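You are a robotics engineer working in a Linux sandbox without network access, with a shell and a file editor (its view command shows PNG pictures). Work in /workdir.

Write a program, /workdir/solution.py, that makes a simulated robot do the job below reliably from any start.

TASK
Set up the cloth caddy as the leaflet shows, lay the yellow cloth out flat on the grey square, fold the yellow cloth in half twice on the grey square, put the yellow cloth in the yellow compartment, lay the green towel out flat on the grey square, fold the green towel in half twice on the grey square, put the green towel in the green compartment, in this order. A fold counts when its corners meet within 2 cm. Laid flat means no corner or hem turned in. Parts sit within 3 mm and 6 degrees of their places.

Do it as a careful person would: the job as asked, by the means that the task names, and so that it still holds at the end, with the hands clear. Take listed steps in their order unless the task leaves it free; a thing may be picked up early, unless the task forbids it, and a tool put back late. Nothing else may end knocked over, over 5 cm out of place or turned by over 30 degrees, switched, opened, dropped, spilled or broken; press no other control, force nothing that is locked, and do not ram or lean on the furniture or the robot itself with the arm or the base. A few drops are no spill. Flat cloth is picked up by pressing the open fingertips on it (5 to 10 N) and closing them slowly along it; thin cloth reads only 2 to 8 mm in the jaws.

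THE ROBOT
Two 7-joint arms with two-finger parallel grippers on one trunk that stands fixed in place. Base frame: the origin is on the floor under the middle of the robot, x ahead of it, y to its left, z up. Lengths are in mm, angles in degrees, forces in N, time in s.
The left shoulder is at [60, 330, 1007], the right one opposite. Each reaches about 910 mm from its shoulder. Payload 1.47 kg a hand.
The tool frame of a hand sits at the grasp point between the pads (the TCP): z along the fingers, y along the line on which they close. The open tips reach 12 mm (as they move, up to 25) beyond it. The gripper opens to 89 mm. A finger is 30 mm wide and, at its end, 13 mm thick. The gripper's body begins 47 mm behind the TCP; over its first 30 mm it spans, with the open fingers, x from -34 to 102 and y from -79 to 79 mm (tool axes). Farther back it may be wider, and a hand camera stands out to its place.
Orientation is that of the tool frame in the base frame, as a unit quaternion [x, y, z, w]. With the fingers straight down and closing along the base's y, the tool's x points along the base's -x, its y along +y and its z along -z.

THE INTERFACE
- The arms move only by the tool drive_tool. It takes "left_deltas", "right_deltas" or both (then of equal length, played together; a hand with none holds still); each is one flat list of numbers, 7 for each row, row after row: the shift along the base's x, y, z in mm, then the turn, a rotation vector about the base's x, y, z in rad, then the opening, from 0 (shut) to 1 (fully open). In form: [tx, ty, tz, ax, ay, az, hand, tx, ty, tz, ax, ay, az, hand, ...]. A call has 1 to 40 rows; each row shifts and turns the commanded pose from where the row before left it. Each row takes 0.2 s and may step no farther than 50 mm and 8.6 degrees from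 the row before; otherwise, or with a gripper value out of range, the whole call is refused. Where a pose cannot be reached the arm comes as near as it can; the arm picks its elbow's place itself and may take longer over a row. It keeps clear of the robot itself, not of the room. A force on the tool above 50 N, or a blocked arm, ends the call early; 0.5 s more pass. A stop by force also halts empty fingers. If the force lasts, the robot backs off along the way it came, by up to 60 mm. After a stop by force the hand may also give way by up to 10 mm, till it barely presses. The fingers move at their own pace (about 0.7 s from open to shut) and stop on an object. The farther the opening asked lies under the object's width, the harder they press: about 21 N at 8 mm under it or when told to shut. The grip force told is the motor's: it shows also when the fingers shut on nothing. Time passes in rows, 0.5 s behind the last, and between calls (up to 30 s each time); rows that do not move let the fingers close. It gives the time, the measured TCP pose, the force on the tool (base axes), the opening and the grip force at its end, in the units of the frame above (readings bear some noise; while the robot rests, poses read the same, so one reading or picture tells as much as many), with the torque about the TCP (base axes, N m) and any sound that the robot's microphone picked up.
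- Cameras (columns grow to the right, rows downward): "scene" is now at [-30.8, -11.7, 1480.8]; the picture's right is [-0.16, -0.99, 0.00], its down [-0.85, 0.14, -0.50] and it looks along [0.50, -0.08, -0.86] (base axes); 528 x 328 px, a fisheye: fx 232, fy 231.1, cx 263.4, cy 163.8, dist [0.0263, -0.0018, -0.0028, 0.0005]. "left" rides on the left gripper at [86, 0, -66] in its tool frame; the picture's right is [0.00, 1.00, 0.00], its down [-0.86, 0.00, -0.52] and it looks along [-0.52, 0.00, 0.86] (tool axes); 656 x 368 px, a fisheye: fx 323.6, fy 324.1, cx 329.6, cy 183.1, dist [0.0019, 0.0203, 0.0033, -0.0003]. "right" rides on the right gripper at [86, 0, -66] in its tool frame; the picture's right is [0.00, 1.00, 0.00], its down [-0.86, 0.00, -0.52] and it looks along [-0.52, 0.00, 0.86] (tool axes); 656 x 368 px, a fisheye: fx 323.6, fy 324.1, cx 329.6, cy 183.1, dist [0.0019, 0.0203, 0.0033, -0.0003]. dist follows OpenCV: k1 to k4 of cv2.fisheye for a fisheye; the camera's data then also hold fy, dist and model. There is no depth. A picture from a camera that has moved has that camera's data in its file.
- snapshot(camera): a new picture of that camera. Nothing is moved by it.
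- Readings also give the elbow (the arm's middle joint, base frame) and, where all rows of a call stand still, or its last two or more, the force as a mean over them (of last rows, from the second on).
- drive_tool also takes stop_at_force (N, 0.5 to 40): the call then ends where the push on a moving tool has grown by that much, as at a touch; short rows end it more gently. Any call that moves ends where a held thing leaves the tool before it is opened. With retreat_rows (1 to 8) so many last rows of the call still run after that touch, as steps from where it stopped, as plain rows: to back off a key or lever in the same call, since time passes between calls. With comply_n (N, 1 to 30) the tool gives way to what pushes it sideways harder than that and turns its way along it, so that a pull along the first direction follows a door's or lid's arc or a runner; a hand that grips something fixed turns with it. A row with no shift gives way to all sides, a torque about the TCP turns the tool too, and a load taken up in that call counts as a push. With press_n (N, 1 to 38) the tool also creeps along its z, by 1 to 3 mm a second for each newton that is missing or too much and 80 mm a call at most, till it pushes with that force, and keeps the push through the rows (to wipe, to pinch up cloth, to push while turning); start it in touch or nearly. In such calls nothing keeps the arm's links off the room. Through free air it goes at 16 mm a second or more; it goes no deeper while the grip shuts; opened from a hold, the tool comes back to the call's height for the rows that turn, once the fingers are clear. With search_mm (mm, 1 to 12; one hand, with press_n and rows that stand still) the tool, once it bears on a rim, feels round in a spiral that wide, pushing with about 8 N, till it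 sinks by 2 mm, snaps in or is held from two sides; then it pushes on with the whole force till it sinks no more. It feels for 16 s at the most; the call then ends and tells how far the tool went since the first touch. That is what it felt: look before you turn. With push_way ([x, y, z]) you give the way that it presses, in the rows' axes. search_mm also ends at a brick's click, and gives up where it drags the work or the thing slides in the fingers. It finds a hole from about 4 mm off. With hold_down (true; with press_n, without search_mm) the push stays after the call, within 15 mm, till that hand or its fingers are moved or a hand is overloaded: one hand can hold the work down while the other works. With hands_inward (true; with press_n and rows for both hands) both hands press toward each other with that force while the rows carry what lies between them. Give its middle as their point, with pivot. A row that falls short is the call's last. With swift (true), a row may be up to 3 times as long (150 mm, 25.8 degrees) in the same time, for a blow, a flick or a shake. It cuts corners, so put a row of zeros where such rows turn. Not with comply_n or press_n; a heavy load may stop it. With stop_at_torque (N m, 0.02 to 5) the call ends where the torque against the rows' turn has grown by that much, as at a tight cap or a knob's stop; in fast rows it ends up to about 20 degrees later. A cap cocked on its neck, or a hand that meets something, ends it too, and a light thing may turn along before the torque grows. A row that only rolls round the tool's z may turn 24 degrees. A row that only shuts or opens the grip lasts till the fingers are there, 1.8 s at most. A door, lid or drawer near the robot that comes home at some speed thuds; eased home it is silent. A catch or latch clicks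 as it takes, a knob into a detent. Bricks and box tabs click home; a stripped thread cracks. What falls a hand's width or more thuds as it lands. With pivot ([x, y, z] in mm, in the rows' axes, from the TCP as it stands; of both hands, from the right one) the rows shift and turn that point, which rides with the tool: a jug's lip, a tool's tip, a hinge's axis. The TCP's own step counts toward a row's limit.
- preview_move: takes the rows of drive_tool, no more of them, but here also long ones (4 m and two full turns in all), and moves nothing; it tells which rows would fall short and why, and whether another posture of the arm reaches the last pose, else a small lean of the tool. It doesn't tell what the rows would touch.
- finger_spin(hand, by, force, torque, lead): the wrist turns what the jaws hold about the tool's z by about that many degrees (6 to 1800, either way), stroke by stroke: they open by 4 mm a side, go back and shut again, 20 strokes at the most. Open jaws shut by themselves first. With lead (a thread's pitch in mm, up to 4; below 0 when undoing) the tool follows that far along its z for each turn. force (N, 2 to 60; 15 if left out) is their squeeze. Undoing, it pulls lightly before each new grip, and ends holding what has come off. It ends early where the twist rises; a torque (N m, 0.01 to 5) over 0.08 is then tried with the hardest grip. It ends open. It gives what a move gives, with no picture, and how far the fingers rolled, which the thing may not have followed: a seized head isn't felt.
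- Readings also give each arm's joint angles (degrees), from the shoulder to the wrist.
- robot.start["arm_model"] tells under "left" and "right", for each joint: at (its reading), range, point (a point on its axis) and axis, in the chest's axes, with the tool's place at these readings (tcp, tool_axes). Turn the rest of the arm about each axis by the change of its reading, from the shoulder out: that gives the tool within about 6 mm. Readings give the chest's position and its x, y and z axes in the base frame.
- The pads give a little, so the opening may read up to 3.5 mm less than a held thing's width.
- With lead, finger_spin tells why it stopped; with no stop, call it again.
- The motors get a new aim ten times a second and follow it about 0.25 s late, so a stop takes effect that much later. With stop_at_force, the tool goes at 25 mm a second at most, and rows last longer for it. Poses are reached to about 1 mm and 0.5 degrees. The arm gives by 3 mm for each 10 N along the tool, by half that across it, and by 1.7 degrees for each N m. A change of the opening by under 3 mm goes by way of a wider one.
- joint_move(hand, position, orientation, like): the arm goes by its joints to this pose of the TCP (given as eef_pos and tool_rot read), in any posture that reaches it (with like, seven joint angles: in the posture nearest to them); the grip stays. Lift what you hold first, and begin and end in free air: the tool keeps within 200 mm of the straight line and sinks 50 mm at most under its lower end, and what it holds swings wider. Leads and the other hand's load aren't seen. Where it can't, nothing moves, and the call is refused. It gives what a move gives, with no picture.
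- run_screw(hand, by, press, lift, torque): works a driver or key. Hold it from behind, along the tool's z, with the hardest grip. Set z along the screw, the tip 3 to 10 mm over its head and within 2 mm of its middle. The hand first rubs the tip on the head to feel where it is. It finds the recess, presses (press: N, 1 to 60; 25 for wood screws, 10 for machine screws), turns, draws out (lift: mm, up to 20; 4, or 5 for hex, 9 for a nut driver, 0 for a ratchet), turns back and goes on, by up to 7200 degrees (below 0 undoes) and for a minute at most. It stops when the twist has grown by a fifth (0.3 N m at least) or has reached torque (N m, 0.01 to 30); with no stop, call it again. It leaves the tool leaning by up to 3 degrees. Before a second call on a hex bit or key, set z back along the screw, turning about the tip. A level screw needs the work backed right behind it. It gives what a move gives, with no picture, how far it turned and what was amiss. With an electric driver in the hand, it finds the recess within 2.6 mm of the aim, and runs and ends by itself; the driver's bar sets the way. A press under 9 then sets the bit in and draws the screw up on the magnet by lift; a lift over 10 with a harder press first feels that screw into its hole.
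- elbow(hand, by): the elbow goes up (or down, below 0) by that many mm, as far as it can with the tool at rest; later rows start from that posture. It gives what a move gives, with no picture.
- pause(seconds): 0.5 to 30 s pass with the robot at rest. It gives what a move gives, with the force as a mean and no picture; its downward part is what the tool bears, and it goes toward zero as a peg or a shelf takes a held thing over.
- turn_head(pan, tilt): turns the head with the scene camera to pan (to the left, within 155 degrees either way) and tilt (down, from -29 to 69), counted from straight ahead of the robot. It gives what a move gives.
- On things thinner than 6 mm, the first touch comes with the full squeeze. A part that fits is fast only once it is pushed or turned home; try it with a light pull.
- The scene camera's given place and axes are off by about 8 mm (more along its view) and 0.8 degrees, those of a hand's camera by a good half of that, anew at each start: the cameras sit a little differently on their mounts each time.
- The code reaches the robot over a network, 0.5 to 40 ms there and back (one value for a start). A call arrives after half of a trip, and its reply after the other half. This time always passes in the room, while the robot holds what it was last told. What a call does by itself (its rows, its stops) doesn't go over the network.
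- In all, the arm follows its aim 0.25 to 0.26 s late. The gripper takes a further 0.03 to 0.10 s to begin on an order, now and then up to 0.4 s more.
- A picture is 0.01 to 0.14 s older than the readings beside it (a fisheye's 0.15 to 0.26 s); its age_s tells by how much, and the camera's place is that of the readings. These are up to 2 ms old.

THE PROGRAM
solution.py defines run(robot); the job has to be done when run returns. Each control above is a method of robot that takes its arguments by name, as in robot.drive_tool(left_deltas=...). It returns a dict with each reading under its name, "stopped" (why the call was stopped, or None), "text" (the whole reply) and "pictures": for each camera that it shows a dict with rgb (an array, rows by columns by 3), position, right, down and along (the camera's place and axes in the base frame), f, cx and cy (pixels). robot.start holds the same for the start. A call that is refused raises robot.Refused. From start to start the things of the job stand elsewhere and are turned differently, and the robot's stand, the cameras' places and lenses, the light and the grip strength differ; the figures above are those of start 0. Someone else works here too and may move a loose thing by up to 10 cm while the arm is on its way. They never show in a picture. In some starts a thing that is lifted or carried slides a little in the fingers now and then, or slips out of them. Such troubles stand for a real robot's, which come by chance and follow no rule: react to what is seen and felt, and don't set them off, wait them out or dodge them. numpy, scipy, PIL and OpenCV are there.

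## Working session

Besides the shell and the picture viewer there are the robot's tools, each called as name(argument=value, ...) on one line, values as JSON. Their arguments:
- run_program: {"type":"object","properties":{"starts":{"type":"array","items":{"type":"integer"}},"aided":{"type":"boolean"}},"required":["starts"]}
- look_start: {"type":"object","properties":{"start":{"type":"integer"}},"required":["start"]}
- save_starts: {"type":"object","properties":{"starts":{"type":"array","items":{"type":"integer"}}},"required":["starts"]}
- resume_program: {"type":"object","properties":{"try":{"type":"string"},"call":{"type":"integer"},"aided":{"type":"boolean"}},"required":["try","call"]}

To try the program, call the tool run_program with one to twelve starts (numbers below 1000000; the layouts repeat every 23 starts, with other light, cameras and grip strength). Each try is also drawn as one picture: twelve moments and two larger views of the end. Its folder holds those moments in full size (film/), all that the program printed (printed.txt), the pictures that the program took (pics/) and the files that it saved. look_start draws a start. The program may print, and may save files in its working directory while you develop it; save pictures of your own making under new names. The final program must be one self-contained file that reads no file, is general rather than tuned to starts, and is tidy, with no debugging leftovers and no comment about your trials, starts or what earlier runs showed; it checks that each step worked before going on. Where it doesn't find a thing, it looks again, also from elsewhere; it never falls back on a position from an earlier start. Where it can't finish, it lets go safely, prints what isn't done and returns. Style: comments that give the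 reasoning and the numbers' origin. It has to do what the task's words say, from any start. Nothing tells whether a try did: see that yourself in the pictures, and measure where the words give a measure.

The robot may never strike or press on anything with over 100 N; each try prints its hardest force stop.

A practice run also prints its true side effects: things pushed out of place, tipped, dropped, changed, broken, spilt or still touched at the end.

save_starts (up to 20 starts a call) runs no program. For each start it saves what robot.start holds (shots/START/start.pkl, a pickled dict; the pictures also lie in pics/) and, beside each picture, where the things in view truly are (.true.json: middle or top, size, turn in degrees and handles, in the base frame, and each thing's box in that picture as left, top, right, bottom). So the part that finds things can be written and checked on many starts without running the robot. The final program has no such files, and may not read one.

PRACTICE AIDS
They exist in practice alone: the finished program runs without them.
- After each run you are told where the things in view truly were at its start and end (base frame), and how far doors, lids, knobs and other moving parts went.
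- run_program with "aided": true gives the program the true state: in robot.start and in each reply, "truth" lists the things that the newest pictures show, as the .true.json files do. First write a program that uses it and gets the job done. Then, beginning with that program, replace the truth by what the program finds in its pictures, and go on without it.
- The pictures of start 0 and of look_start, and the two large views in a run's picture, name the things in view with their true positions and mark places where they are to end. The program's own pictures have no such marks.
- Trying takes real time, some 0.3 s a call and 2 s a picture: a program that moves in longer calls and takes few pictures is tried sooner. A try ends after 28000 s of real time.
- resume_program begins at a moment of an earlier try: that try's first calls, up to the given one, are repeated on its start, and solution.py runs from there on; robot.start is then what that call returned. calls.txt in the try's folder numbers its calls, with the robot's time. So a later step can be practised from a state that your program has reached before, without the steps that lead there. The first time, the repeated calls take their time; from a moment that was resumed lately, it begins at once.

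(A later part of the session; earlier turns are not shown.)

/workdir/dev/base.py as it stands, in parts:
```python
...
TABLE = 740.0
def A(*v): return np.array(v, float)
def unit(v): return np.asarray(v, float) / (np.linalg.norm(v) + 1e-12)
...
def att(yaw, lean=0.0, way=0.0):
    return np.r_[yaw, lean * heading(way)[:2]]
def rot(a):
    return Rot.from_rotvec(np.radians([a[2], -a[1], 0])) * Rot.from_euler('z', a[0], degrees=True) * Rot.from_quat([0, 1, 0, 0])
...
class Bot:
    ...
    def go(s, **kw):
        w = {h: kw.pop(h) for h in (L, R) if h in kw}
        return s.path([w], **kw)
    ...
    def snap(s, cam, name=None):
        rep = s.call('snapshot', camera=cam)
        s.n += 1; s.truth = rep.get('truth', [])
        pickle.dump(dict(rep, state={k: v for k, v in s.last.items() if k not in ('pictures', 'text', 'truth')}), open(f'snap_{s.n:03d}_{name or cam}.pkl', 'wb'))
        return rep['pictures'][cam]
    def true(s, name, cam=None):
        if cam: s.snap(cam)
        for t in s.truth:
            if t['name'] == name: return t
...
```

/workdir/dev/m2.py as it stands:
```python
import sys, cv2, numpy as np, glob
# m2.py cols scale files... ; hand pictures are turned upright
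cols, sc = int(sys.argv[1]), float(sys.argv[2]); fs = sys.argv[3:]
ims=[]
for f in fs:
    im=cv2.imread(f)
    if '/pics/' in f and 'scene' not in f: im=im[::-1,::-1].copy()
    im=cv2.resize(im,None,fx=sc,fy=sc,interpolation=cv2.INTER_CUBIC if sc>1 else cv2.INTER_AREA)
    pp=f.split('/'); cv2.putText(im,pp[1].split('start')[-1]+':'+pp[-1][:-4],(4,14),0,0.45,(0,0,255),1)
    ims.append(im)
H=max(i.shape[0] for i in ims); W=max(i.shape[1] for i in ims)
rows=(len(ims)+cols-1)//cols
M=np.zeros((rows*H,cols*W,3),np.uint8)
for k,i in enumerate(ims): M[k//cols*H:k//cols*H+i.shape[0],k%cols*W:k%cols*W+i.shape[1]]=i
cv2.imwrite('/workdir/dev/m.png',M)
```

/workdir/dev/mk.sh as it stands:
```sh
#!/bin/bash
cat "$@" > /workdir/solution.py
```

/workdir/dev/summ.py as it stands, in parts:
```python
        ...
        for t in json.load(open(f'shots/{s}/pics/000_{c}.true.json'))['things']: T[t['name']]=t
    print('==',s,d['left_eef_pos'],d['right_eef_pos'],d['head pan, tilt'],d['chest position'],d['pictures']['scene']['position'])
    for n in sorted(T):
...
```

run_program(starts=[0,1,2,3,4,5,6,7], aided=true)

```text
start 0: the program ran to its end; ended at 49 s after 30 calls; force stops 1, the hardest at 50 N; side effects: none; picture: runs/006_start0/film.png
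truly, at the start (base frame, mm): divider middle [739.0, -521.0, 770.0], turned -7.0 degrees; yellow marker peg middle [590.0, -596.0, 761.0], turned 106.0 degrees; green marker peg middle [582.0, -530.0, 761.0], turned 14.0 degrees; yellow cloth middle [539.0, 218.0, 762.0]; grey square top [605.0, -5.0, 740.0], turned -90.0 degrees; yellow compartment top [526.0, -300.0, 744.0], turned -90.0 degrees; green towel middle [786.0, 354.0, 759.0]; green compartment top [714.0, -300.0, 744.0], turned -90.0 degrees; marker holder middle [525.0, -480.0, 749.0], turned -90.0 degrees
truly, at the end (base frame, mm): divider middle [739.0, -521.0, 770.0], turned -7.0 degrees; yellow marker peg middle [590.0, -596.0, 761.0], turned 106.0 degrees; green marker peg middle [582.0, -530.0, 761.0], turned 14.0 degrees; yellow cloth middle [524.0, 69.0, 757.0]; grey square top [605.0, -5.0, 740.0], turned -90.0 degrees; yellow compartment top [526.0, -300.0, 744.0], turned -90.0 degrees; green towel middle [786.0, 354.0, 759.0]; green compartment top [714.0, -300.0, 744.0], turned -90.0 degrees; cloth caddy middle [620.0, -313.0, 762.0], turned -90.0 degrees; marker holder middle [525.0, -480.0, 749.0], turned -90.0 degrees

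start 1: the program ran to its end; ended at 47 s after 30 calls; force stops 0; side effects: cc towel is still touched; picture: runs/006_start1/film.png
truly, at the start (base frame, mm): divider middle [724.0, -602.0, 770.0], turned -1.0 degrees; yellow marker peg middle [625.0, -657.0, 761.0], turned -112.0 degrees; green marker peg middle [431.0, -628.0, 761.0], turned -150.0 degrees; yellow cloth middle [537.0, 207.0, 757.0]; grey square top [605.0, -105.0, 740.0], turned -90.0 degrees; yellow compartment top [526.0, -400.0, 744.0], turned -90.0 degrees; green towel middle [773.0, 208.0, 758.0]; green compartment top [714.0, -400.0, 744.0], turned -90.0 degrees; marker holder middle [525.0, -580.0, 749.0], turned -90.0 degrees
truly, at the end (base frame, mm): divider middle [724.0, -602.0, 770.0], turned -1.0 degrees; yellow marker peg middle [625.0, -657.0, 761.0], turned -112.0 degrees; green marker peg middle [431.0, -628.0, 761.0], turned -150.0 degrees; yellow cloth middle [537.0, 207.0, 757.0]; grey square top [605.0, -105.0, 740.0], turned -90.0 degrees; yellow compartment top [526.0, -400.0, 744.0], turned -90.0 degrees; green towel middle [499.0, 7.0, 1008.0]; green compartment top [714.0, -400.0, 744.0], turned -90.0 degrees; cloth caddy middle [620.0, -413.0, 762.0], turned -90.0 degrees

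start 2: the program ran to its end; ended at 49 s after 30 calls; force stops 1, the hardest at 50 N; side effects: none; picture: runs/006_start2/film.png
truly, at the start (base frame, mm): divider middle [714.0, -561.0, 770.0], turned 34.0 degrees; yellow marker peg middle [417.0, -567.0, 761.0], turned -145.0 degrees; green marker peg middle [548.0, -619.0, 751.0], turned -39.0 degrees; yellow cloth middle [536.0, 214.0, 755.0]; grey square top [605.0, -55.0, 740.0], turned -90.0 degrees; yellow compartment top [526.0, -350.0, 744.0], turned -90.0 degrees; green towel middle [789.0, 264.0, 757.0]; green compartment top [714.0, -350.0, 744.0], turned -90.0 degrees; cloth caddy middle [620.0, -363.0, 762.0], turned -90.0 degrees
truly, at the end (base frame, mm): divider middle [714.0, -561.0, 770.0], turned 34.0 degrees; yellow marker peg middle [417.0, -567.0, 761.0], turned -145.0 degrees; green marker peg middle [548.0, -619.0, 751.0], turned -39.0 degrees; yellow cloth middle [494.0, 33.0, 755.0]; grey square top [605.0, -55.0, 740.0], turned -90.0 degrees; yellow compartment top [526.0, -350.0, 744.0], turned -90.0 degrees; green towel middle [789.0, 264.0, 757.0]; green compartment top [714.0, -350.0, 744.0], turned -90.0 degrees; cloth caddy middle [620.0, -363.0, 762.0], turned -90.0 degrees; marker holder middle [568.0, -562.0, 749.0], turned -123.0 degrees

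start 3: the program ran to its end; ended at 52 s after 30 calls; force stops 0; side effects: cc towel is still touched; picture: runs/006_start3/film.png
truly, at the start (base frame, mm): divider middle [739.0, -569.0, 770.0], turned -24.0 degrees; yellow marker peg middle [510.0, -583.0, 761.0], turned -26.0 degrees; green marker peg middle [438.0, -555.0, 761.0], turned 67.0 degrees; yellow cloth middle [514.0, 287.0, 757.0]; grey square top [605.0, -55.0, 740.0], turned -90.0 degrees; yellow compartment top [526.0, -350.0, 744.0], turned -90.0 degrees; green towel middle [769.0, 258.0, 758.0]; green compartment top [714.0, -350.0, 744.0], turned -90.0 degrees; marker holder middle [525.0, -530.0, 749.0], turned -90.0 degrees
truly, at the end (base frame, mm): divider middle [739.0, -569.0, 770.0], turned -24.0 degrees; yellow marker peg middle [510.0, -583.0, 761.0], turned -26.0 degrees; green marker peg middle [438.0, -555.0, 761.0], turned 67.0 degrees; yellow cloth middle [514.0, 287.0, 757.0]; grey square top [605.0, -55.0, 740.0], turned -90.0 degrees; yellow compartment top [526.0, -350.0, 744.0], turned -90.0 degrees; green towel middle [482.0, 6.0, 1008.0]; green compartment top [714.0, -350.0, 744.0], turned -90.0 degrees; cloth caddy middle [620.0, -363.0, 762.0], turned -90.0 degrees

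start 4: the program ran to its end; ended at 47 s after 30 calls; force stops 0; side effects: cc duster is still touched; picture: runs/006_start4/film.png
truly, at the start (base frame, mm): divider middle [729.0, -552.0, 770.0], turned -1.0 degrees; yellow marker peg middle [555.0, -589.0, 761.0], turned -112.0 degrees; green marker peg middle [453.0, -551.0, 761.0], turned 149.0 degrees; yellow cloth middle [547.0, 284.0, 758.0]; grey square top [605.0, -55.0, 740.0], turned -90.0 degrees; yellow compartment top [526.0, -350.0, 744.0], turned -90.0 degrees; green towel middle [781.0, 273.0, 759.0]; green compartment top [714.0, -350.0, 744.0], turned -90.0 degrees; marker holder middle [525.0, -530.0, 749.0], turned -90.0 degrees
truly, at the end (base frame, mm): divider middle [729.0, -552.0, 770.0], turned -1.0 degrees; yellow marker peg middle [555.0, -589.0, 761.0], turned -112.0 degrees; green marker peg middle [453.0, -551.0, 761.0], turned 149.0 degrees; yellow cloth middle [472.0, 4.0, 1032.0]; grey square top [605.0, -55.0, 740.0], turned -90.0 degrees; yellow compartment top [526.0, -350.0, 744.0], turned -90.0 degrees; green towel middle [781.0, 273.0, 759.0]; green compartment top [714.0, -350.0, 744.0], turned -90.0 degrees; cloth caddy middle [620.0, -363.0, 762.0], turned -90.0 degrees

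start 5: the program ran to its end; ended at 49 s after 30 calls; force stops 0; side effects: cc towel is still touched; picture: runs/006_start5/film.png
truly, at the start (base frame, mm): divider middle [776.0, -426.0, 770.0], turned -3.0 degrees; yellow marker peg middle [614.0, -488.0, 751.0], turned -170.0 degrees; green marker peg middle [729.0, -565.0, 761.0], turned 67.0 degrees; yellow cloth middle [552.0, 352.0, 759.0]; grey square top [605.0, 45.0, 740.0], turned -90.0 degrees; yellow compartment top [526.0, -250.0, 744.0], turned -90.0 degrees; green towel middle [785.0, 368.0, 760.0]; green compartment top [714.0, -250.0, 744.0], turned -90.0 degrees; marker holder middle [575.0, -426.0, 749.0], turned -75.0 degrees
truly, at the end (base frame, mm): divider middle [776.0, -426.0, 770.0], turned -3.0 degrees; yellow marker peg middle [614.0, -488.0, 751.0], turned -170.0 degrees; green marker peg middle [729.0, -565.0, 761.0], turned 67.0 degrees; yellow cloth middle [552.0, 352.0, 759.0]; grey square top [605.0, 45.0, 740.0], turned -90.0 degrees; yellow compartment top [526.0, -250.0, 744.0], turned -90.0 degrees; green towel middle [480.0, 7.0, 1014.0]; green compartment top [714.0, -250.0, 744.0], turned -90.0 degrees; cloth caddy middle [620.0, -263.0, 762.0], turned -90.0 degrees; marker holder middle [575.0, -426.0, 749.0], turned -75.0 degrees

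start 6: the program ran to its end; ended at 52 s after 30 calls; force stops 0; side effects: cc duster is still touched; picture: runs/006_start6/film.png
truly, at the start (base frame, mm): divider middle [684.0, -604.0, 770.0], turned 28.0 degrees; yellow marker peg middle [536.0, -552.0, 751.0], turned 172.0 degrees; green marker peg middle [498.0, -684.0, 761.0], turned 165.0 degrees; yellow cloth middle [538.0, 152.0, 756.0]; grey square top [605.0, -105.0, 740.0], turned -90.0 degrees; yellow compartment top [526.0, -400.0, 744.0], turned -90.0 degrees; green towel middle [792.0, 206.0, 758.0]; green compartment top [714.0, -400.0, 744.0], turned -90.0 degrees; marker holder middle [502.0, -590.0, 749.0], turned -103.0 degrees
truly, at the end (base frame, mm): divider middle [684.0, -604.0, 770.0], turned 28.0 degrees; green marker peg middle [498.0, -684.0, 761.0], turned 165.0 degrees; yellow cloth middle [476.0, -143.0, 921.0]; grey square top [605.0, -105.0, 740.0], turned -90.0 degrees; yellow compartment top [526.0, -400.0, 744.0], turned -90.0 degrees; green towel middle [792.0, 206.0, 758.0]; green compartment top [714.0, -400.0, 744.0], turned -90.0 degrees; cloth caddy middle [620.0, -413.0, 762.0], turned -90.0 degrees

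start 7: the program ran to its end; ended at 49 s after 30 calls; force stops 0; side effects: cc towel is still touched; picture: runs/006_start7/film.png
truly, at the start (base frame, mm): divider middle [679.0, -523.0, 770.0], turned -1.0 degrees; yellow marker peg middle [655.0, -598.0, 761.0], turned -159.0 degrees; green marker peg middle [485.0, -611.0, 751.0], turned 4.0 degrees; yellow cloth middle [553.0, 172.0, 758.0]; grey square top [605.0, -55.0, 740.0], turned -90.0 degrees; yellow compartment top [526.0, -350.0, 744.0], turned -90.0 degrees; green towel middle [770.0, 283.0, 758.0]; green compartment top [714.0, -350.0, 744.0], turned -90.0 degrees; cloth caddy middle [620.0, -363.0, 762.0], turned -90.0 degrees; marker holder middle [480.0, -546.0, 749.0], turned -86.0 degrees
truly, at the end (base frame, mm): divider middle [679.0, -523.0, 770.0], turned -1.0 degrees; yellow marker peg middle [655.0, -598.0, 761.0], turned -159.0 degrees; green marker peg middle [485.0, -611.0, 751.0], turned 4.0 degrees; yellow cloth middle [553.0, 172.0, 758.0]; grey square top [605.0, -55.0, 740.0], turned -90.0 degrees; yellow compartment top [526.0, -350.0, 744.0], turned -90.0 degrees; green towel middle [470.0, -12.0, 995.0]; green compartment top [714.0, -350.0, 744.0], turned -90.0 degrees; cloth caddy middle [620.0, -363.0, 762.0], turned -90.0 degrees
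```

```bash
cd /workdir; ls -la --time-style=full-iso runs/006*/printed.txt runs/006*/solution.py | cut -c30-; for s in 0 1 2 3; do cat runs/006_start$s/log.txt; done
```

```text
 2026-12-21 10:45:45.170249386 +0000 runs/006_start0/printed.txt
 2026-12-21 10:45:44.486959107 +0000 runs/006_start0/solution.py
 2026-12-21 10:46:20.153854653 +0000 runs/006_start1/printed.txt
 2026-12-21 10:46:19.494975982 +0000 runs/006_start1/solution.py
 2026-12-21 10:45:42.675202856 +0000 runs/006_start2/printed.txt
 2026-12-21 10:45:42.038458604 +0000 runs/006_start2/solution.py
 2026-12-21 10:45:45.058146830 +0000 runs/006_start3/printed.txt
 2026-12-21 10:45:44.371408291 +0000 runs/006_start3/solution.py
 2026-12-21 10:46:16.000790778 +0000 runs/006_start4/printed.txt
 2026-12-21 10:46:15.311185871 +0000 runs/006_start4/solution.py
 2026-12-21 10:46:18.757847198 +0000 runs/006_start5/printed.txt
 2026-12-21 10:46:18.114828085 +0000 runs/006_start5/solution.py
 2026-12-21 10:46:17.339451413 +0000 runs/006_start6/printed.txt
 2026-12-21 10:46:16.678580035 +0000 runs/006_start6/solution.py
 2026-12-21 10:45:42.872585760 +0000 runs/006_start7/printed.txt
 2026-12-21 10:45:42.174837154 +0000 runs/006_start7/solution.py
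yellow cloth [0.0, 0.0, 0.0] [0.0, 0.0, 0.0]
pinch [489.7, 219.2, 768.9] 7.0 16.6
[41.8, -10.9, -13.9, 103.9, 14.6, 61.7, 23.5] [-14.8, 12.8, -0.3, 125.1, 72.2, 92.7, 40.7]
t=21 call=6 corners [[519, -25, 1137], [598, 40, 1088], [530, 110, 1091], [456, 41, 1135]] top 1222.0 open 3.6 88.9
t=23 call=8 corners [[525, 7, 1114], [603, 90, 1098], [525, 116, 1080], [456, 42, 1135]] top 1221.0 open 3.6 62.0
t=25 call=10 corners [[541, 0, 1119], [597, 97, 1099], [502, 105, 1073], [458, 29, 1126]] top 1222.0 open 3.6 0.0
[29.5, 13.2, -52.6, 120.6, 68.4, 99.7, 43.8] [8.3, -2.0, 12.7, 97.9, 45.0, 71.2, 100.8]
t=31 call=13 corners [[485, -23, 741], [608, 6, 752], [550, 132, 749], [482, 138, 742]] top 802.0 open 88.3 0.0
t=34 call=16 corners [[485, -23, 741], [608, 6, 752], [550, 132, 749], [482, 138, 742]] top 802.0 open 88.3 0.0
t=36 call=18 corners [[485, -23, 741], [608, 6, 752], [550, 132, 749], [482, 138, 742]] top 802.0 open 88.3 0.0
t=39 call=20 corners [[485, -23, 741], [608, 6, 752], [550, 132, 749], [482, 138, 742]] top 802.0 open 88.3 0.0
t=39 call=21 corners [[485, -23, 741], [608, 6, 752], [550, 132, 749], [482, 138, 742]] top 802.0 open 88.3 0.0
STOP stopped in row 7 (left hand): the force on the tool passed its limit at 50 N (the readings are from after the stop); the commanded pose is now the measured one
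t=41 call=23 corners [[485, -23, 741], [608, 6, 752], [550, 132, 749], [482, 138, 742]] top 802.0 open 62.7 0.0
d 372.45
t=46 call=26 corners [[485, -23, 741], [608, 6, 752], [550, 132, 749], [482, 138, 742]] top 802.0 open 0.0 0.0
[38.9, -3.4, -46.0, 121.3, 57.9, 80.5, -27.8] [-3.7, -2.8, -4.2, 121.4, 59.1, 82.1, -28.0] [0.9, -0.5, -0.1] [-0.1, -0.4, -0.7]
[500.0, 226.2, 1050.0] [500.0, -226.2, 1050.0] [-0.4, -1.4, 0.5] [0.0, 0.0, -0.4]
t=48 call=29 corners [[485, -23, 741], [608, 6, 752], [550, 132, 749], [482, 138, 742]] top 802.0 open 0.0 0.0
green towel [0.0, 0.0, 0.0] [0.0, 0.0, 0.0]
pinch [776.9, 155.7, 782.3] 12.7 12.3
SHORT left [500.0, 50.0, 1180.0] [180.0, 15.0, -26.0] [502.3, 50.6, 1172.1] 0.26 [23.6, -9.9, 2.0, 104.1, 19.2, 61.6, 19.9]
[23.6, -9.9, 2.0, 104.1, 19.2, 61.6, 19.9] [1.2, 13.6, -17.6, 124.6, 74.3, 96.0, 39.7]
t=17 call=6 corners [[503, -18, 1005], [599, 27, 1037], [515, 95, 956], [437, 12, 1106]] top 1165.0 open 10.0 88.7
t=19 call=8 corners [[441, 5, 1120], [591, 0, 1037], [573, 127, 951], [449, 115, 984]] top 1165.0 open 10.0 62.0
t=25 call=10 corners [[595, 12, 1036], [580, 83, 999], [485, 135, 971], [434, 14, 1108]] top 1165.0 open 10.0 2.8
[7.0, 9.1, -27.9, 121.1, 65.2, 95.0, 45.4] [23.3, -1.7, -2.0, 97.3, 44.1, 71.2, 101.5]
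t=31 call=13 corners [[547, -79, 986], [591, 29, 923], [505, 56, 996], [472, -5, 1140]] top 1226.0 open 88.8 2.8
t=34 call=16 corners [[566, -56, 996], [583, -10, 1009], [461, 82, 977], [463, -33, 997]] top 1225.0 open 88.8 2.8
t=36 call=18 corners [[525, -47, 970], [590, -8, 1027], [495, 113, 983], [464, 5, 1142]] top 1213.0 open 88.8 2.4
t=39 call=20 corners [[582, -34, 1041], [589, 14, 1051], [491, 108, 983], [465, -27, 1186]] top 1207.0 open 88.8 2.4
t=39 call=21 corners [[582, -34, 1041], [589, 14, 1051], [491, 108, 983], [465, -27, 1186]] top 1207.0 open 88.8 2.4
t=40 call=23 corners [[584, -34, 1041], [589, 14, 1051], [491, 106, 982], [466, -27, 1186]] top 1207.0 open 61.7 2.4
d 207.78
t=45 call=26 corners [[482, -141, 1077], [499, -142, 1074], [545, 91, 942], [463, 98, 1051]] top 1086.0 open 5.7 2.4
[18.1, -3.2, -13.5, 122.7, 64.4, 72.0, -24.0] [14.6, -3.3, -10.3, 123.0, 64.5, 72.0, -24.4] [0.6, -1.2, 0.2] [0.1, 1.6, -1.5]
[499.5, 120.0, 1050.4] [499.4, -122.9, 1048.7] [0.6, -3.4, -0.7] [0.1, 2.5, -0.6]
t=47 call=29 corners [[475, -147, 1062], [493, -159, 1073], [519, 120, 1052], [476, 124, 1051]] top 1079.0 open 5.7 2.7
yellow cloth [0.0, 0.0, 0.0] [360.0, 0.0, 0.0]
pinch [487.9, 214.4, 769.2] 8.1 16.8
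[21.6, -10.2, 4.1, 103.0, 19.2, 62.9, 20.9] [30.3, 18.5, -49.4, 124.4, 79.4, 104.1, 38.0]
t=22 call=6 corners [[545, -30, 1030], [593, 53, 1026], [443, 78, 1087], [439, 49, 1146]] top 1181.0 open 3.9 88.9
t=24 call=8 corners [[470, -2, 1150], [590, 106, 1048], [567, 134, 1019], [437, 73, 1121]] top 1181.0 open 3.9 61.9
t=27 call=10 corners [[470, -2, 1149], [574, 58, 1060], [575, 113, 1027], [437, 74, 1122]] top 1181.0 open 3.9 0.0
[5.3, 8.9, -26.1, 121.0, 64.8, 94.4, 45.7] [58.1, -2.2, -35.7, 97.5, 42.9, 70.0, 102.2]
t=33 call=13 corners [[540, -74, 753], [576, 102, 744], [482, 152, 741], [418, -40, 743]] top 793.0 open 88.6 0.0
t=35 call=16 corners [[540, -74, 753], [576, 102, 744], [482, 152, 741], [418, -40, 743]] top 793.0 open 88.6 0.0
t=38 call=18 corners [[540, -74, 753], [576, 102, 744], [482, 152, 741], [418, -40, 743]] top 793.0 open 88.6 0.0
t=40 call=20 corners [[540, -74, 753], [576, 102, 744], [482, 152, 741], [418, -40, 743]] top 793.0 open 88.6 0.0
t=40 call=21 corners [[540, -74, 753], [576, 102, 744], [482, 152, 741], [418, -40, 743]] top 793.0 open 88.6 0.0
STOP stopped in row 6 (left hand): the force on the tool passed its limit at 50 N (the readings are from after the stop); the commanded pose is now the measured one
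t=42 call=23 corners [[540, -74, 753], [576, 102, 744], [482, 152, 741], [418, -40, 743]] top 793.0 open 62.9 0.0
d 427.32
t=47 call=26 corners [[540, -74, 753], [576, 102, 744], [482, 152, 741], [418, -40, 743]] top 793.0 open 0.0 0.0
[6.1, -1.0, -17.6, 119.1, 57.5, 85.6, -29.9] [37.1, -2.3, -48.4, 119.6, 56.9, 84.5, -29.5] [-0.5, -0.3, 0.4] [-0.4, 0.1, -0.7]
[500.0, 253.7, 1050.0] [500.0, -253.7, 1050.0] [1.0, -0.3, -0.9] [0.4, 0.2, -0.2]
t=50 call=29 corners [[540, -74, 753], [576, 102, 744], [482, 152, 741], [418, -40, 743]] top 793.0 open 0.0 0.0
green towel [0.0, 0.0, 0.0] [0.0, 0.0, 0.0]
pinch [774.8, 208.7, 781.1] 14.1 12.0
SHORT left [500.0, 50.0, 1180.0] [180.0, 15.0, -26.0] [502.1, 51.3, 1172.5] 0.19 [37.8, -10.1, -10.6, 104.2, 16.1, 61.2, 22.3]
[37.8, -10.1, -10.6, 104.2, 16.1, 61.2, 22.3] [-25.4, 13.0, 11.1, 125.3, 71.0, 90.4, 40.8]
t=17 call=6 corners [[518, -21, 971], [586, 36, 1031], [514, 90, 951], [426, 31, 1101]] top 1166.0 open 11.6 89.1
t=19 call=8 corners [[574, 7, 1062], [571, 125, 945], [451, 111, 978], [430, 21, 1113]] top 1165.0 open 11.6 61.8
t=25 call=10 corners [[543, -2, 1117], [563, 109, 954], [497, 136, 960], [430, 21, 1113]] top 1165.0 open 11.6 2.3
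[26.6, 11.9, -49.0, 120.9, 68.0, 98.4, 43.9] [-2.7, -1.9, 23.7, 97.7, 45.4, 71.0, 100.8]
t=31 call=13 corners [[428, -86, 1229], [589, -61, 1196], [525, 64, 1156], [466, 71, 1176]] top 1273.0 open 89.1 2.3
t=34 call=16 corners [[515, -40, 942], [515, 3, 920], [390, 10, 950], [379, -43, 922]] top 1215.0 open 89.1 2.3
t=36 call=18 corners [[452, -85, 951], [571, -17, 908], [550, 16, 878], [405, 8, 946]] top 1206.0 open 89.1 2.3
t=39 call=20 corners [[420, -71, 920], [563, -54, 914], [558, 3, 885], [413, -25, 939]] top 1203.0 open 89.1 2.3
t=39 call=21 corners [[420, -70, 920], [564, -53, 914], [558, 4, 885], [414, -24, 939]] top 1203.0 open 89.1 2.3
t=41 call=23 corners [[573, -76, 919], [584, -33, 897], [429, 1, 942], [424, -57, 915]] top 1203.0 open 61.8 2.3
d 286.99
t=50 call=26 corners [[478, -183, 1060], [566, 134, 988], [479, 134, 1044], [467, -176, 1050]] top 1065.0 open 7.5 2.3
[37.8, -4.4, -38.0, 123.1, 60.9, 74.6, -25.5] [-10.4, -3.3, 8.5, 122.3, 62.8, 77.8, -26.4] [-1.1, -0.8, -0.6] [0.5, 1.6, 0.3]
[498.8, 161.9, 1049.5] [499.6, -163.2, 1050.2] [-0.2, -2.8, -0.4] [-0.7, 2.5, -0.2]
t=52 call=29 corners [[474, -194, 1050], [553, 164, 983], [488, 149, 1041], [474, -194, 1050]] top 1063.0 open 7.1 2.3
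```

```bash
cd /workdir; for s in 4 6; do cat runs/006_start$s/log.txt | grep -v '^\['| cut -c1-150 | tail -5; done; python3 dev/m2.py 4 0.6 $(for s in 4 6 3 5; do ls runs/006_start$s/pics/*.png | tail -n +4 | sed -n '1p;3p;4p;6p;7p;8p;10p;13p'; done)
```

```text
t=36 call=23 corners [[484, -122, 923], [566, -115, 949], [543, 38, 1063], [460, 14, 1013]] top 1192.0 open 62.1 2.3
d 266.25
SHORT left [500.0, 133.1, 1050.0] [180.0, 0.0, -60.0] [496.9, 128.4, 1047.8] 0.83 [18.3, -3.5, -17.2, 122.9, 62.2, 74.9, -25.1]
t=46 call=26 corners [[496, -137, 1055], [492, 133, 1049], [466, 127, 1056], [468, -139, 1056]] top 1062.0 open 3.3 2.3
t=47 call=29 corners [[466, -135, 1052], [492, -143, 1056], [497, 130, 1045], [470, 128, 1045]] top 1061.0 open 2.6 2.3
t=41 call=23 corners [[449, -118, 930], [512, 90, 1025], [512, 90, 1025], [428, -104, 911]] top 1192.0 open 62.0 2.2
d 281.65
SHORT right [500.0, -140.8, 1050.0] [180.0, 0.0, 60.0] [496.5, -135.7, 1047.8] 0.77 [9.3, -3.6, -9.5, 123.3, 62.6, 75.9, -25.5]
t=51 call=26 corners [[476, -135, 1047], [547, -101, 1002], [527, 180, 1064], [471, 156, 1056]] top 1075.0 open 3.1 2.8
t=52 call=29 corners [[408, -222, 831], [551, -150, 875], [519, -100, 996], [380, -208, 845]] top 1053.0 open 0.6 2.4
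```

View /workdir/dev/m.png

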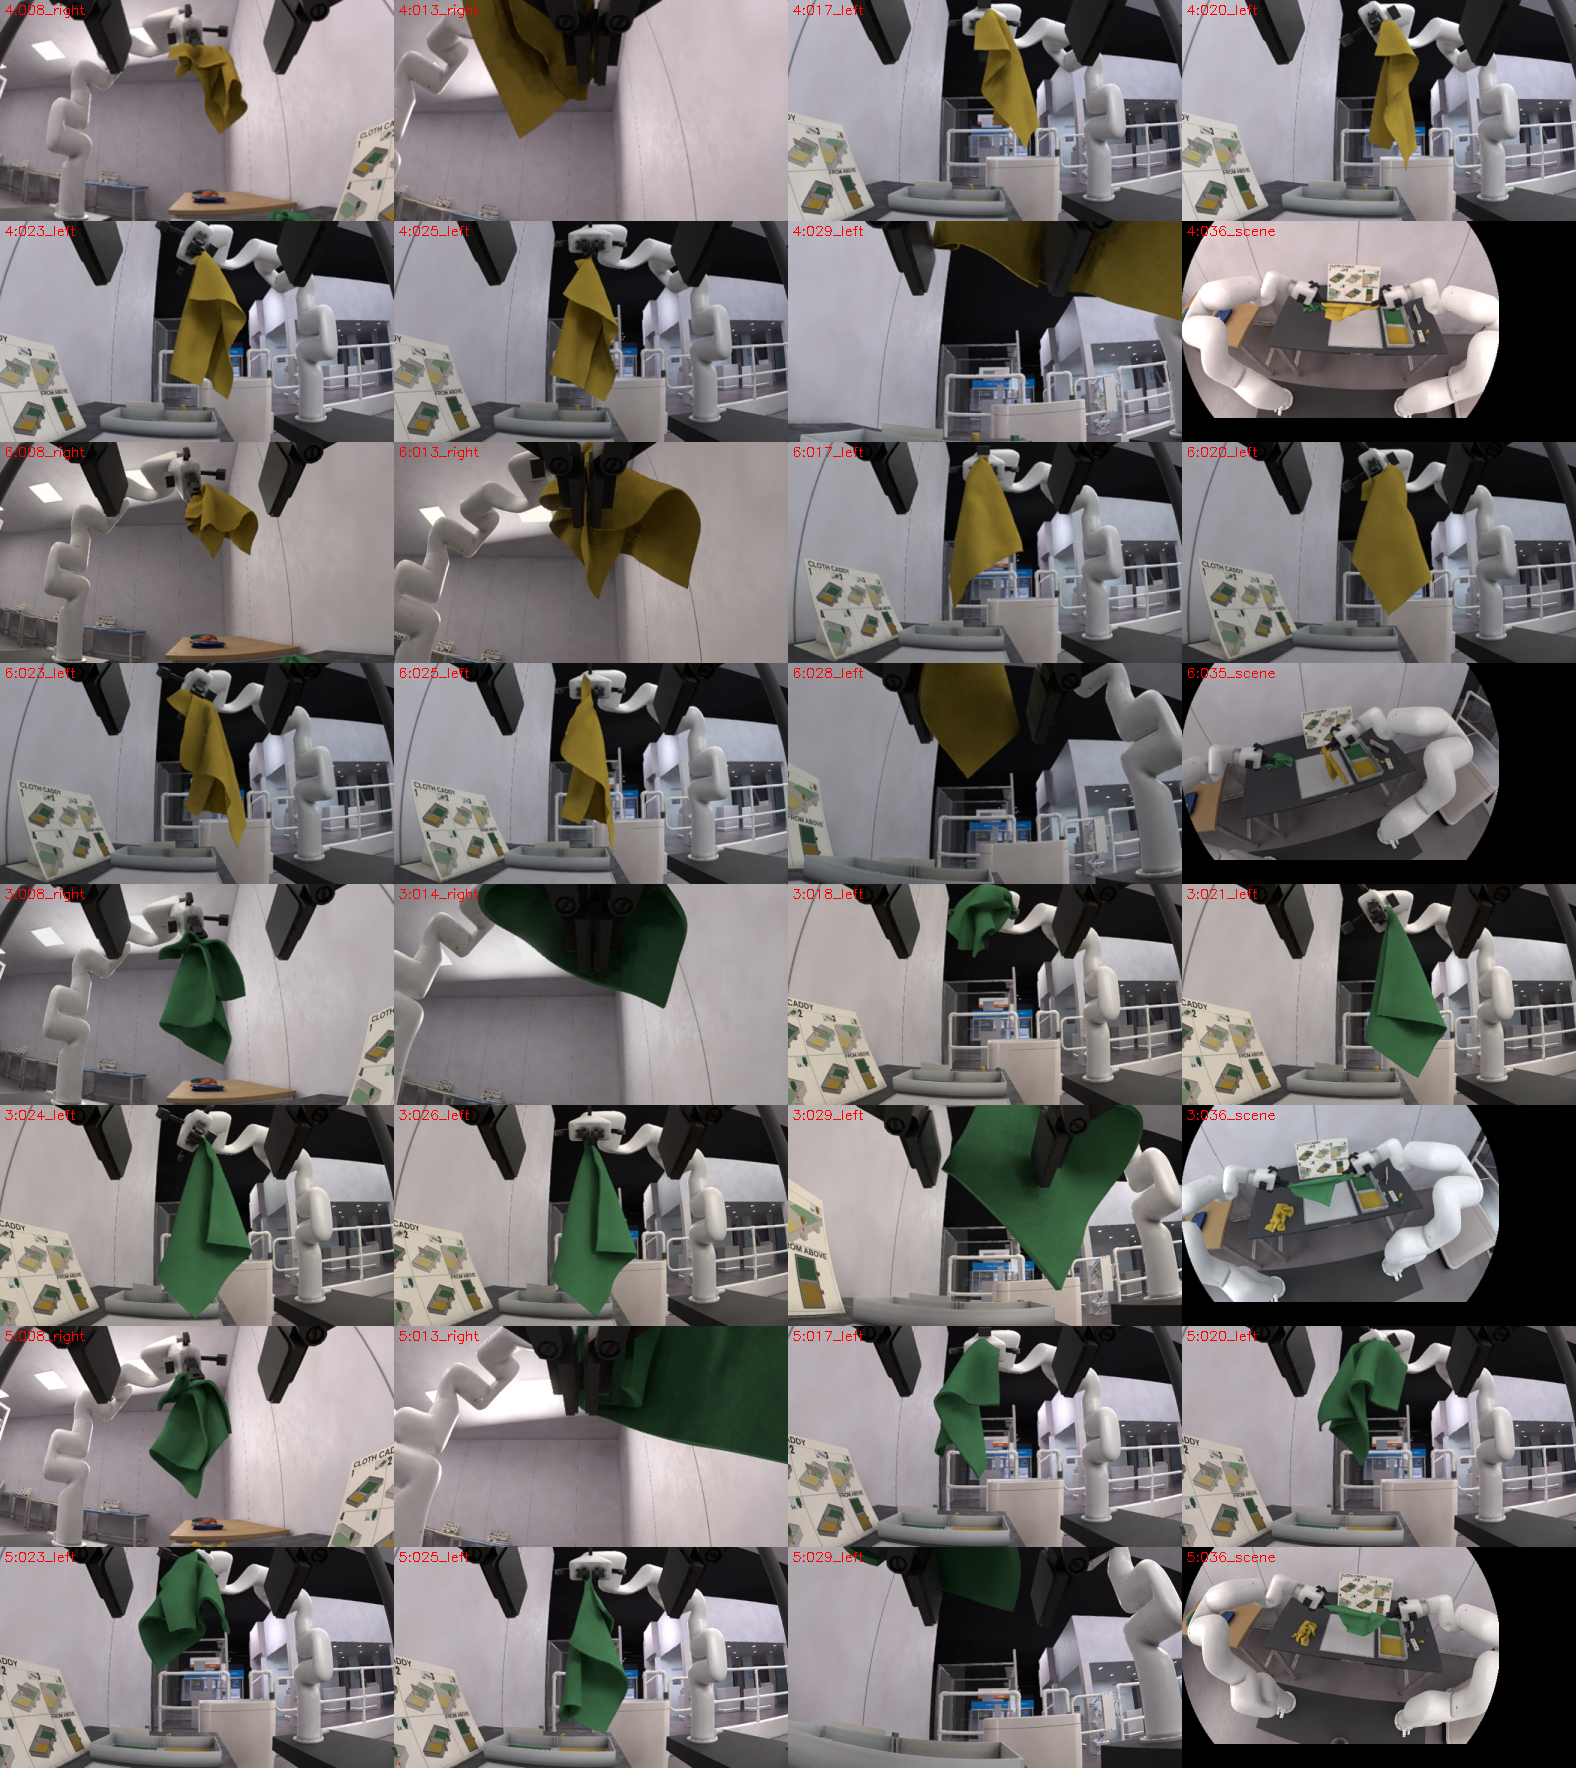

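```bash
cd /workdir; cat > dev/vis.py <<'E'

from scipy import ndimage as ndi
class View:
    def __init__(s, pic):
        s.rgb = np.asarray(pic['rgb']); s.c = np.array(pic['position'], float)
        M = np.array([pic['right'], pic['down'], pic['along']], float).T
        u, _, vt = np.linalg.svd(M); s.M = u @ vt
        s.f = A(pic['f'], pic['fy']); s.o = A(pic['cx'], pic['cy']); s.k = np.array(pic['dist'], float)
    def bend(s, t):
        t2 = t * t
        return t * (1 + t2 * (s.k[0] + t2 * (s.k[1] + t2 * (s.k[2] + t2 * s.k[3]))))
    def project(s, P):
        q = (np.asarray(P, float) - s.c) @ s.M
        r = np.hypot(q[..., 0], q[..., 1]) + 1e-9
        return q[..., :2] * (s.bend(np.minimum(np.arctan2(r, q[..., 2]), 1.7)) / r)[..., None] * s.f + s.o
    def ray(s, px):
        d = (np.asarray(px, float) - s.o) / s.f
        r = np.hypot(d[..., 0], d[..., 1]) + 1e-9; t = r.copy()
        for _ in range(6): t = t - (s.bend(t) - r)
        return np.concatenate([d * (np.sin(t) / r)[..., None], np.cos(t)[..., None]], -1) @ s.M.T
    def onto(s, px, z):
        d = s.ray(px)
        return s.c + d * ((z - s.c[2]) / d[..., 2])[..., None]
    def plan(s, grid, z, img=None):
        px = s.project(grid.points(z)).astype(np.float32)
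        return cv2.remap(s.rgb if img is None else img, px[..., 0], px[..., 1], cv2.INTER_LINEAR)
class Grid:
    """top view: up is +x, left is +y"""
    def __init__(s, centre, half, mm=1.0):
        s.c = np.array(centre[:2], float); s.mm = mm; s.h = np.round(np.broadcast_to(half, 2) / mm).astype(int)
    def points(s, z):
        r, c = np.mgrid[:2 * s.h[0] + 1, :2 * s.h[1] + 1]
        return np.dstack([s.xy(np.dstack([c, r])), np.full(r.shape, float(z))])
    def xy(s, px): return s.c - (np.asarray(px, float)[..., ::-1] - s.h) * s.mm
    def px(s, xy): return ((s.c - np.asarray(xy, float)[..., :2]) / s.mm + s.h)[..., ::-1]
def colourness(rgb, colour):
    r, g, b = np.moveaxis(rgb.astype(np.float32), -1, 0)
    if colour == 'yellow': return np.where((g > 0.62 * r) & (r > 0.95 * g), (np.minimum(r, 1.2 * g) - b) / (r + 12), 0) / 0.8
    return (g - np.maximum(r, b * 0.9)) / (g + 10) / 0.42
def outline(mask, grid):
    cs, _ = cv2.findContours(mask.astype(np.uint8), cv2.RETR_EXTERNAL, cv2.CHAIN_APPROX_NONE)
    c = grid.xy(max(cs, key=cv2.contourArea)[:, 0])
    if np.sum(c[:, 0] * np.roll(c[:, 1], -1) - c[:, 1] * np.roll(c[:, 0], -1)) < 0: c = c[::-1]
    c = ndi.gaussian_filter1d(c, 1.0, axis=0, mode='wrap')
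    c = np.vstack([c, c[:1]]); d = np.r_[0, np.cumsum(np.linalg.norm(np.diff(c, axis=0), axis=1))]
    t = np.arange(0, d[-1], 1.0)
    return np.c_[np.interp(t, d, c[:, 0]), np.interp(t, d, c[:, 1])]
def cross2(a, b): return a[..., 0] * b[..., 1] - a[..., 1] * b[..., 0]
def line_fit(P):
    m = P.mean(0); u, sv, vt = np.linalg.svd(P - m, full_matrices=False)
    d = vt[0] if vt[0] @ (P[-1] - P[0]) > 0 else -vt[0]
    return m, d, sv[1] / np.sqrt(len(P))
def find_corners(c, arm=26):
    n = len(c); k = 10
    a, b = np.roll(c, k, 0) - c, np.roll(c, -k, 0) - c
    turn = 180 - np.degrees(np.arctan2(cross2(b, a), (a * b).sum(1))) % 360
    out = []
    for i in np.flatnonzero((turn > 40) & (turn == ndi.maximum_filter1d(turn, 17, mode='wrap'))):
        m1, d1, e1 = line_fit(c[(i - np.arange(4, arm)) % n]); m2, d2, e2 = line_fit(c[(i + np.arange(4, arm)) % n])
        ang = np.degrees(np.arctan2(cross2(d2, d1), d1 @ d2)) % 360
        if not 25 < ang < 150: continue
        tip = m1 + d1 * cross2(m2 - m1, d2) / cross2(d1, d2)
        gap = np.linalg.norm(c[(i + np.arange(-5, 6)) % n] - tip, axis=1).min()
        out.append(dict(i=i, tip=tip, inward=unit(d1 + d2), angle=ang, gap=gap, rough=max(e1, e2), d1=d1, d2=d2,
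                        cost=abs(ang - 90) / 15 + gap / 1.2 + max(e1, e2) / 0.4))
    return sorted(out, key=lambda q: q['cost'])
def cloth_mask(v, grid, colour, near, z=742):
    m = v.plan(grid, z, colourness(cv2.GaussianBlur(v.rgb, (0, 0), 0.6), colour)) > 0.5
    m = cv2.morphologyEx(m.astype(np.uint8), cv2.MORPH_OPEN, np.ones((2, 2), np.uint8)) if False else m
    lab, n = ndi.label(m)
    best = None
    for k in range(1, n + 1):
        ar = (lab == k).sum() * grid.mm ** 2
        if ar < 2500: continue
        d = np.linalg.norm(grid.xy(np.argwhere(lab == k).mean(0)[::-1]) - near[:2])
        if best is None or d < best[0]: best = (d, k)
    return None if best is None else ndi.binary_fill_holes(lab == best[1])
CAM = A(86, 0, -66)
def over(p, height, yaw=180, extra=0):
    """pose from which the hand camera looks down on p"""
    a = att(yaw, 31 - 9 + extra, yaw + 180)
    return A(p[0], p[1], TABLE + height) - rot(a).apply(CAM), a
def draw(v, grid, m, cs, name):
    im = v.plan(grid, 742)[..., ::-1].copy()
    if m is not None:
        k, _ = cv2.findContours(m.astype(np.uint8), cv2.RETR_EXTERNAL, cv2.CHAIN_APPROX_NONE); cv2.drawContours(im, k, -1, (255, 0, 0), 1)
    for q in cs:
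        p = tuple(int(x) for x in grid.px(q['tip'])); cv2.circle(im, p, 4, (0, 0, 255), 1)
        cv2.putText(im, '%.1f/%d' % (q['cost'], q['angle']), (p[0] + 4, p[1] - 4), 0, 0.42, (255, 255, 255), 1)
    cv2.imwrite(name, im)
E
cat > dev/e4.py <<'E'

def run(robot):
    b = Bot(robot); b.truth = robot.start['truth']
    y = np.array(b.true('yellow cloth')['centre']); g = np.array(b.true('green towel')['centre']); sq = np.array(b.true('grey square')['top'])
    cad = sq + A(15, -295, 0)
    b.go(left=over(y, 330), right=over(cad + A(0, -230, 0), 400))
    b.snap(L, 'y'); b.snap(R, 'parts'); b.snap('scene')
    b.go(left=over(g - A(20, 0, 0), 300), right=over(cad, 400))
    b.snap(L, 'g'); b.snap(R, 'caddy')
    b.go(left=over(A(450, 350, 0), 330), right=over(sq, 450))
    b.snap(R, 'calR')
    for yaw, hgt, ex, off in ((90, 330, 0, A(0, 0, 0)), (270, 330, -22, A(0, 100, 0))):
        b.go(right=over(sq + off, hgt, yaw, ex)); b.snap(R, 'calR')
    b.go(left=over(sq, 450), right=over(cad + A(-50, -150, 0), 300))
    b.snap(L, 'calL')
    for yaw, hgt, ex, off in ((270, 330, 0, A(0, 0, 0)), (90, 330, -22, A(0, -100, 0))):
        b.go(left=over(sq + off, hgt, yaw, ex)); b.snap(L, 'calL')
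E
dev/mk.sh dev/base.py dev/vis.py dev/e4.py
```

```text
(no output)
```

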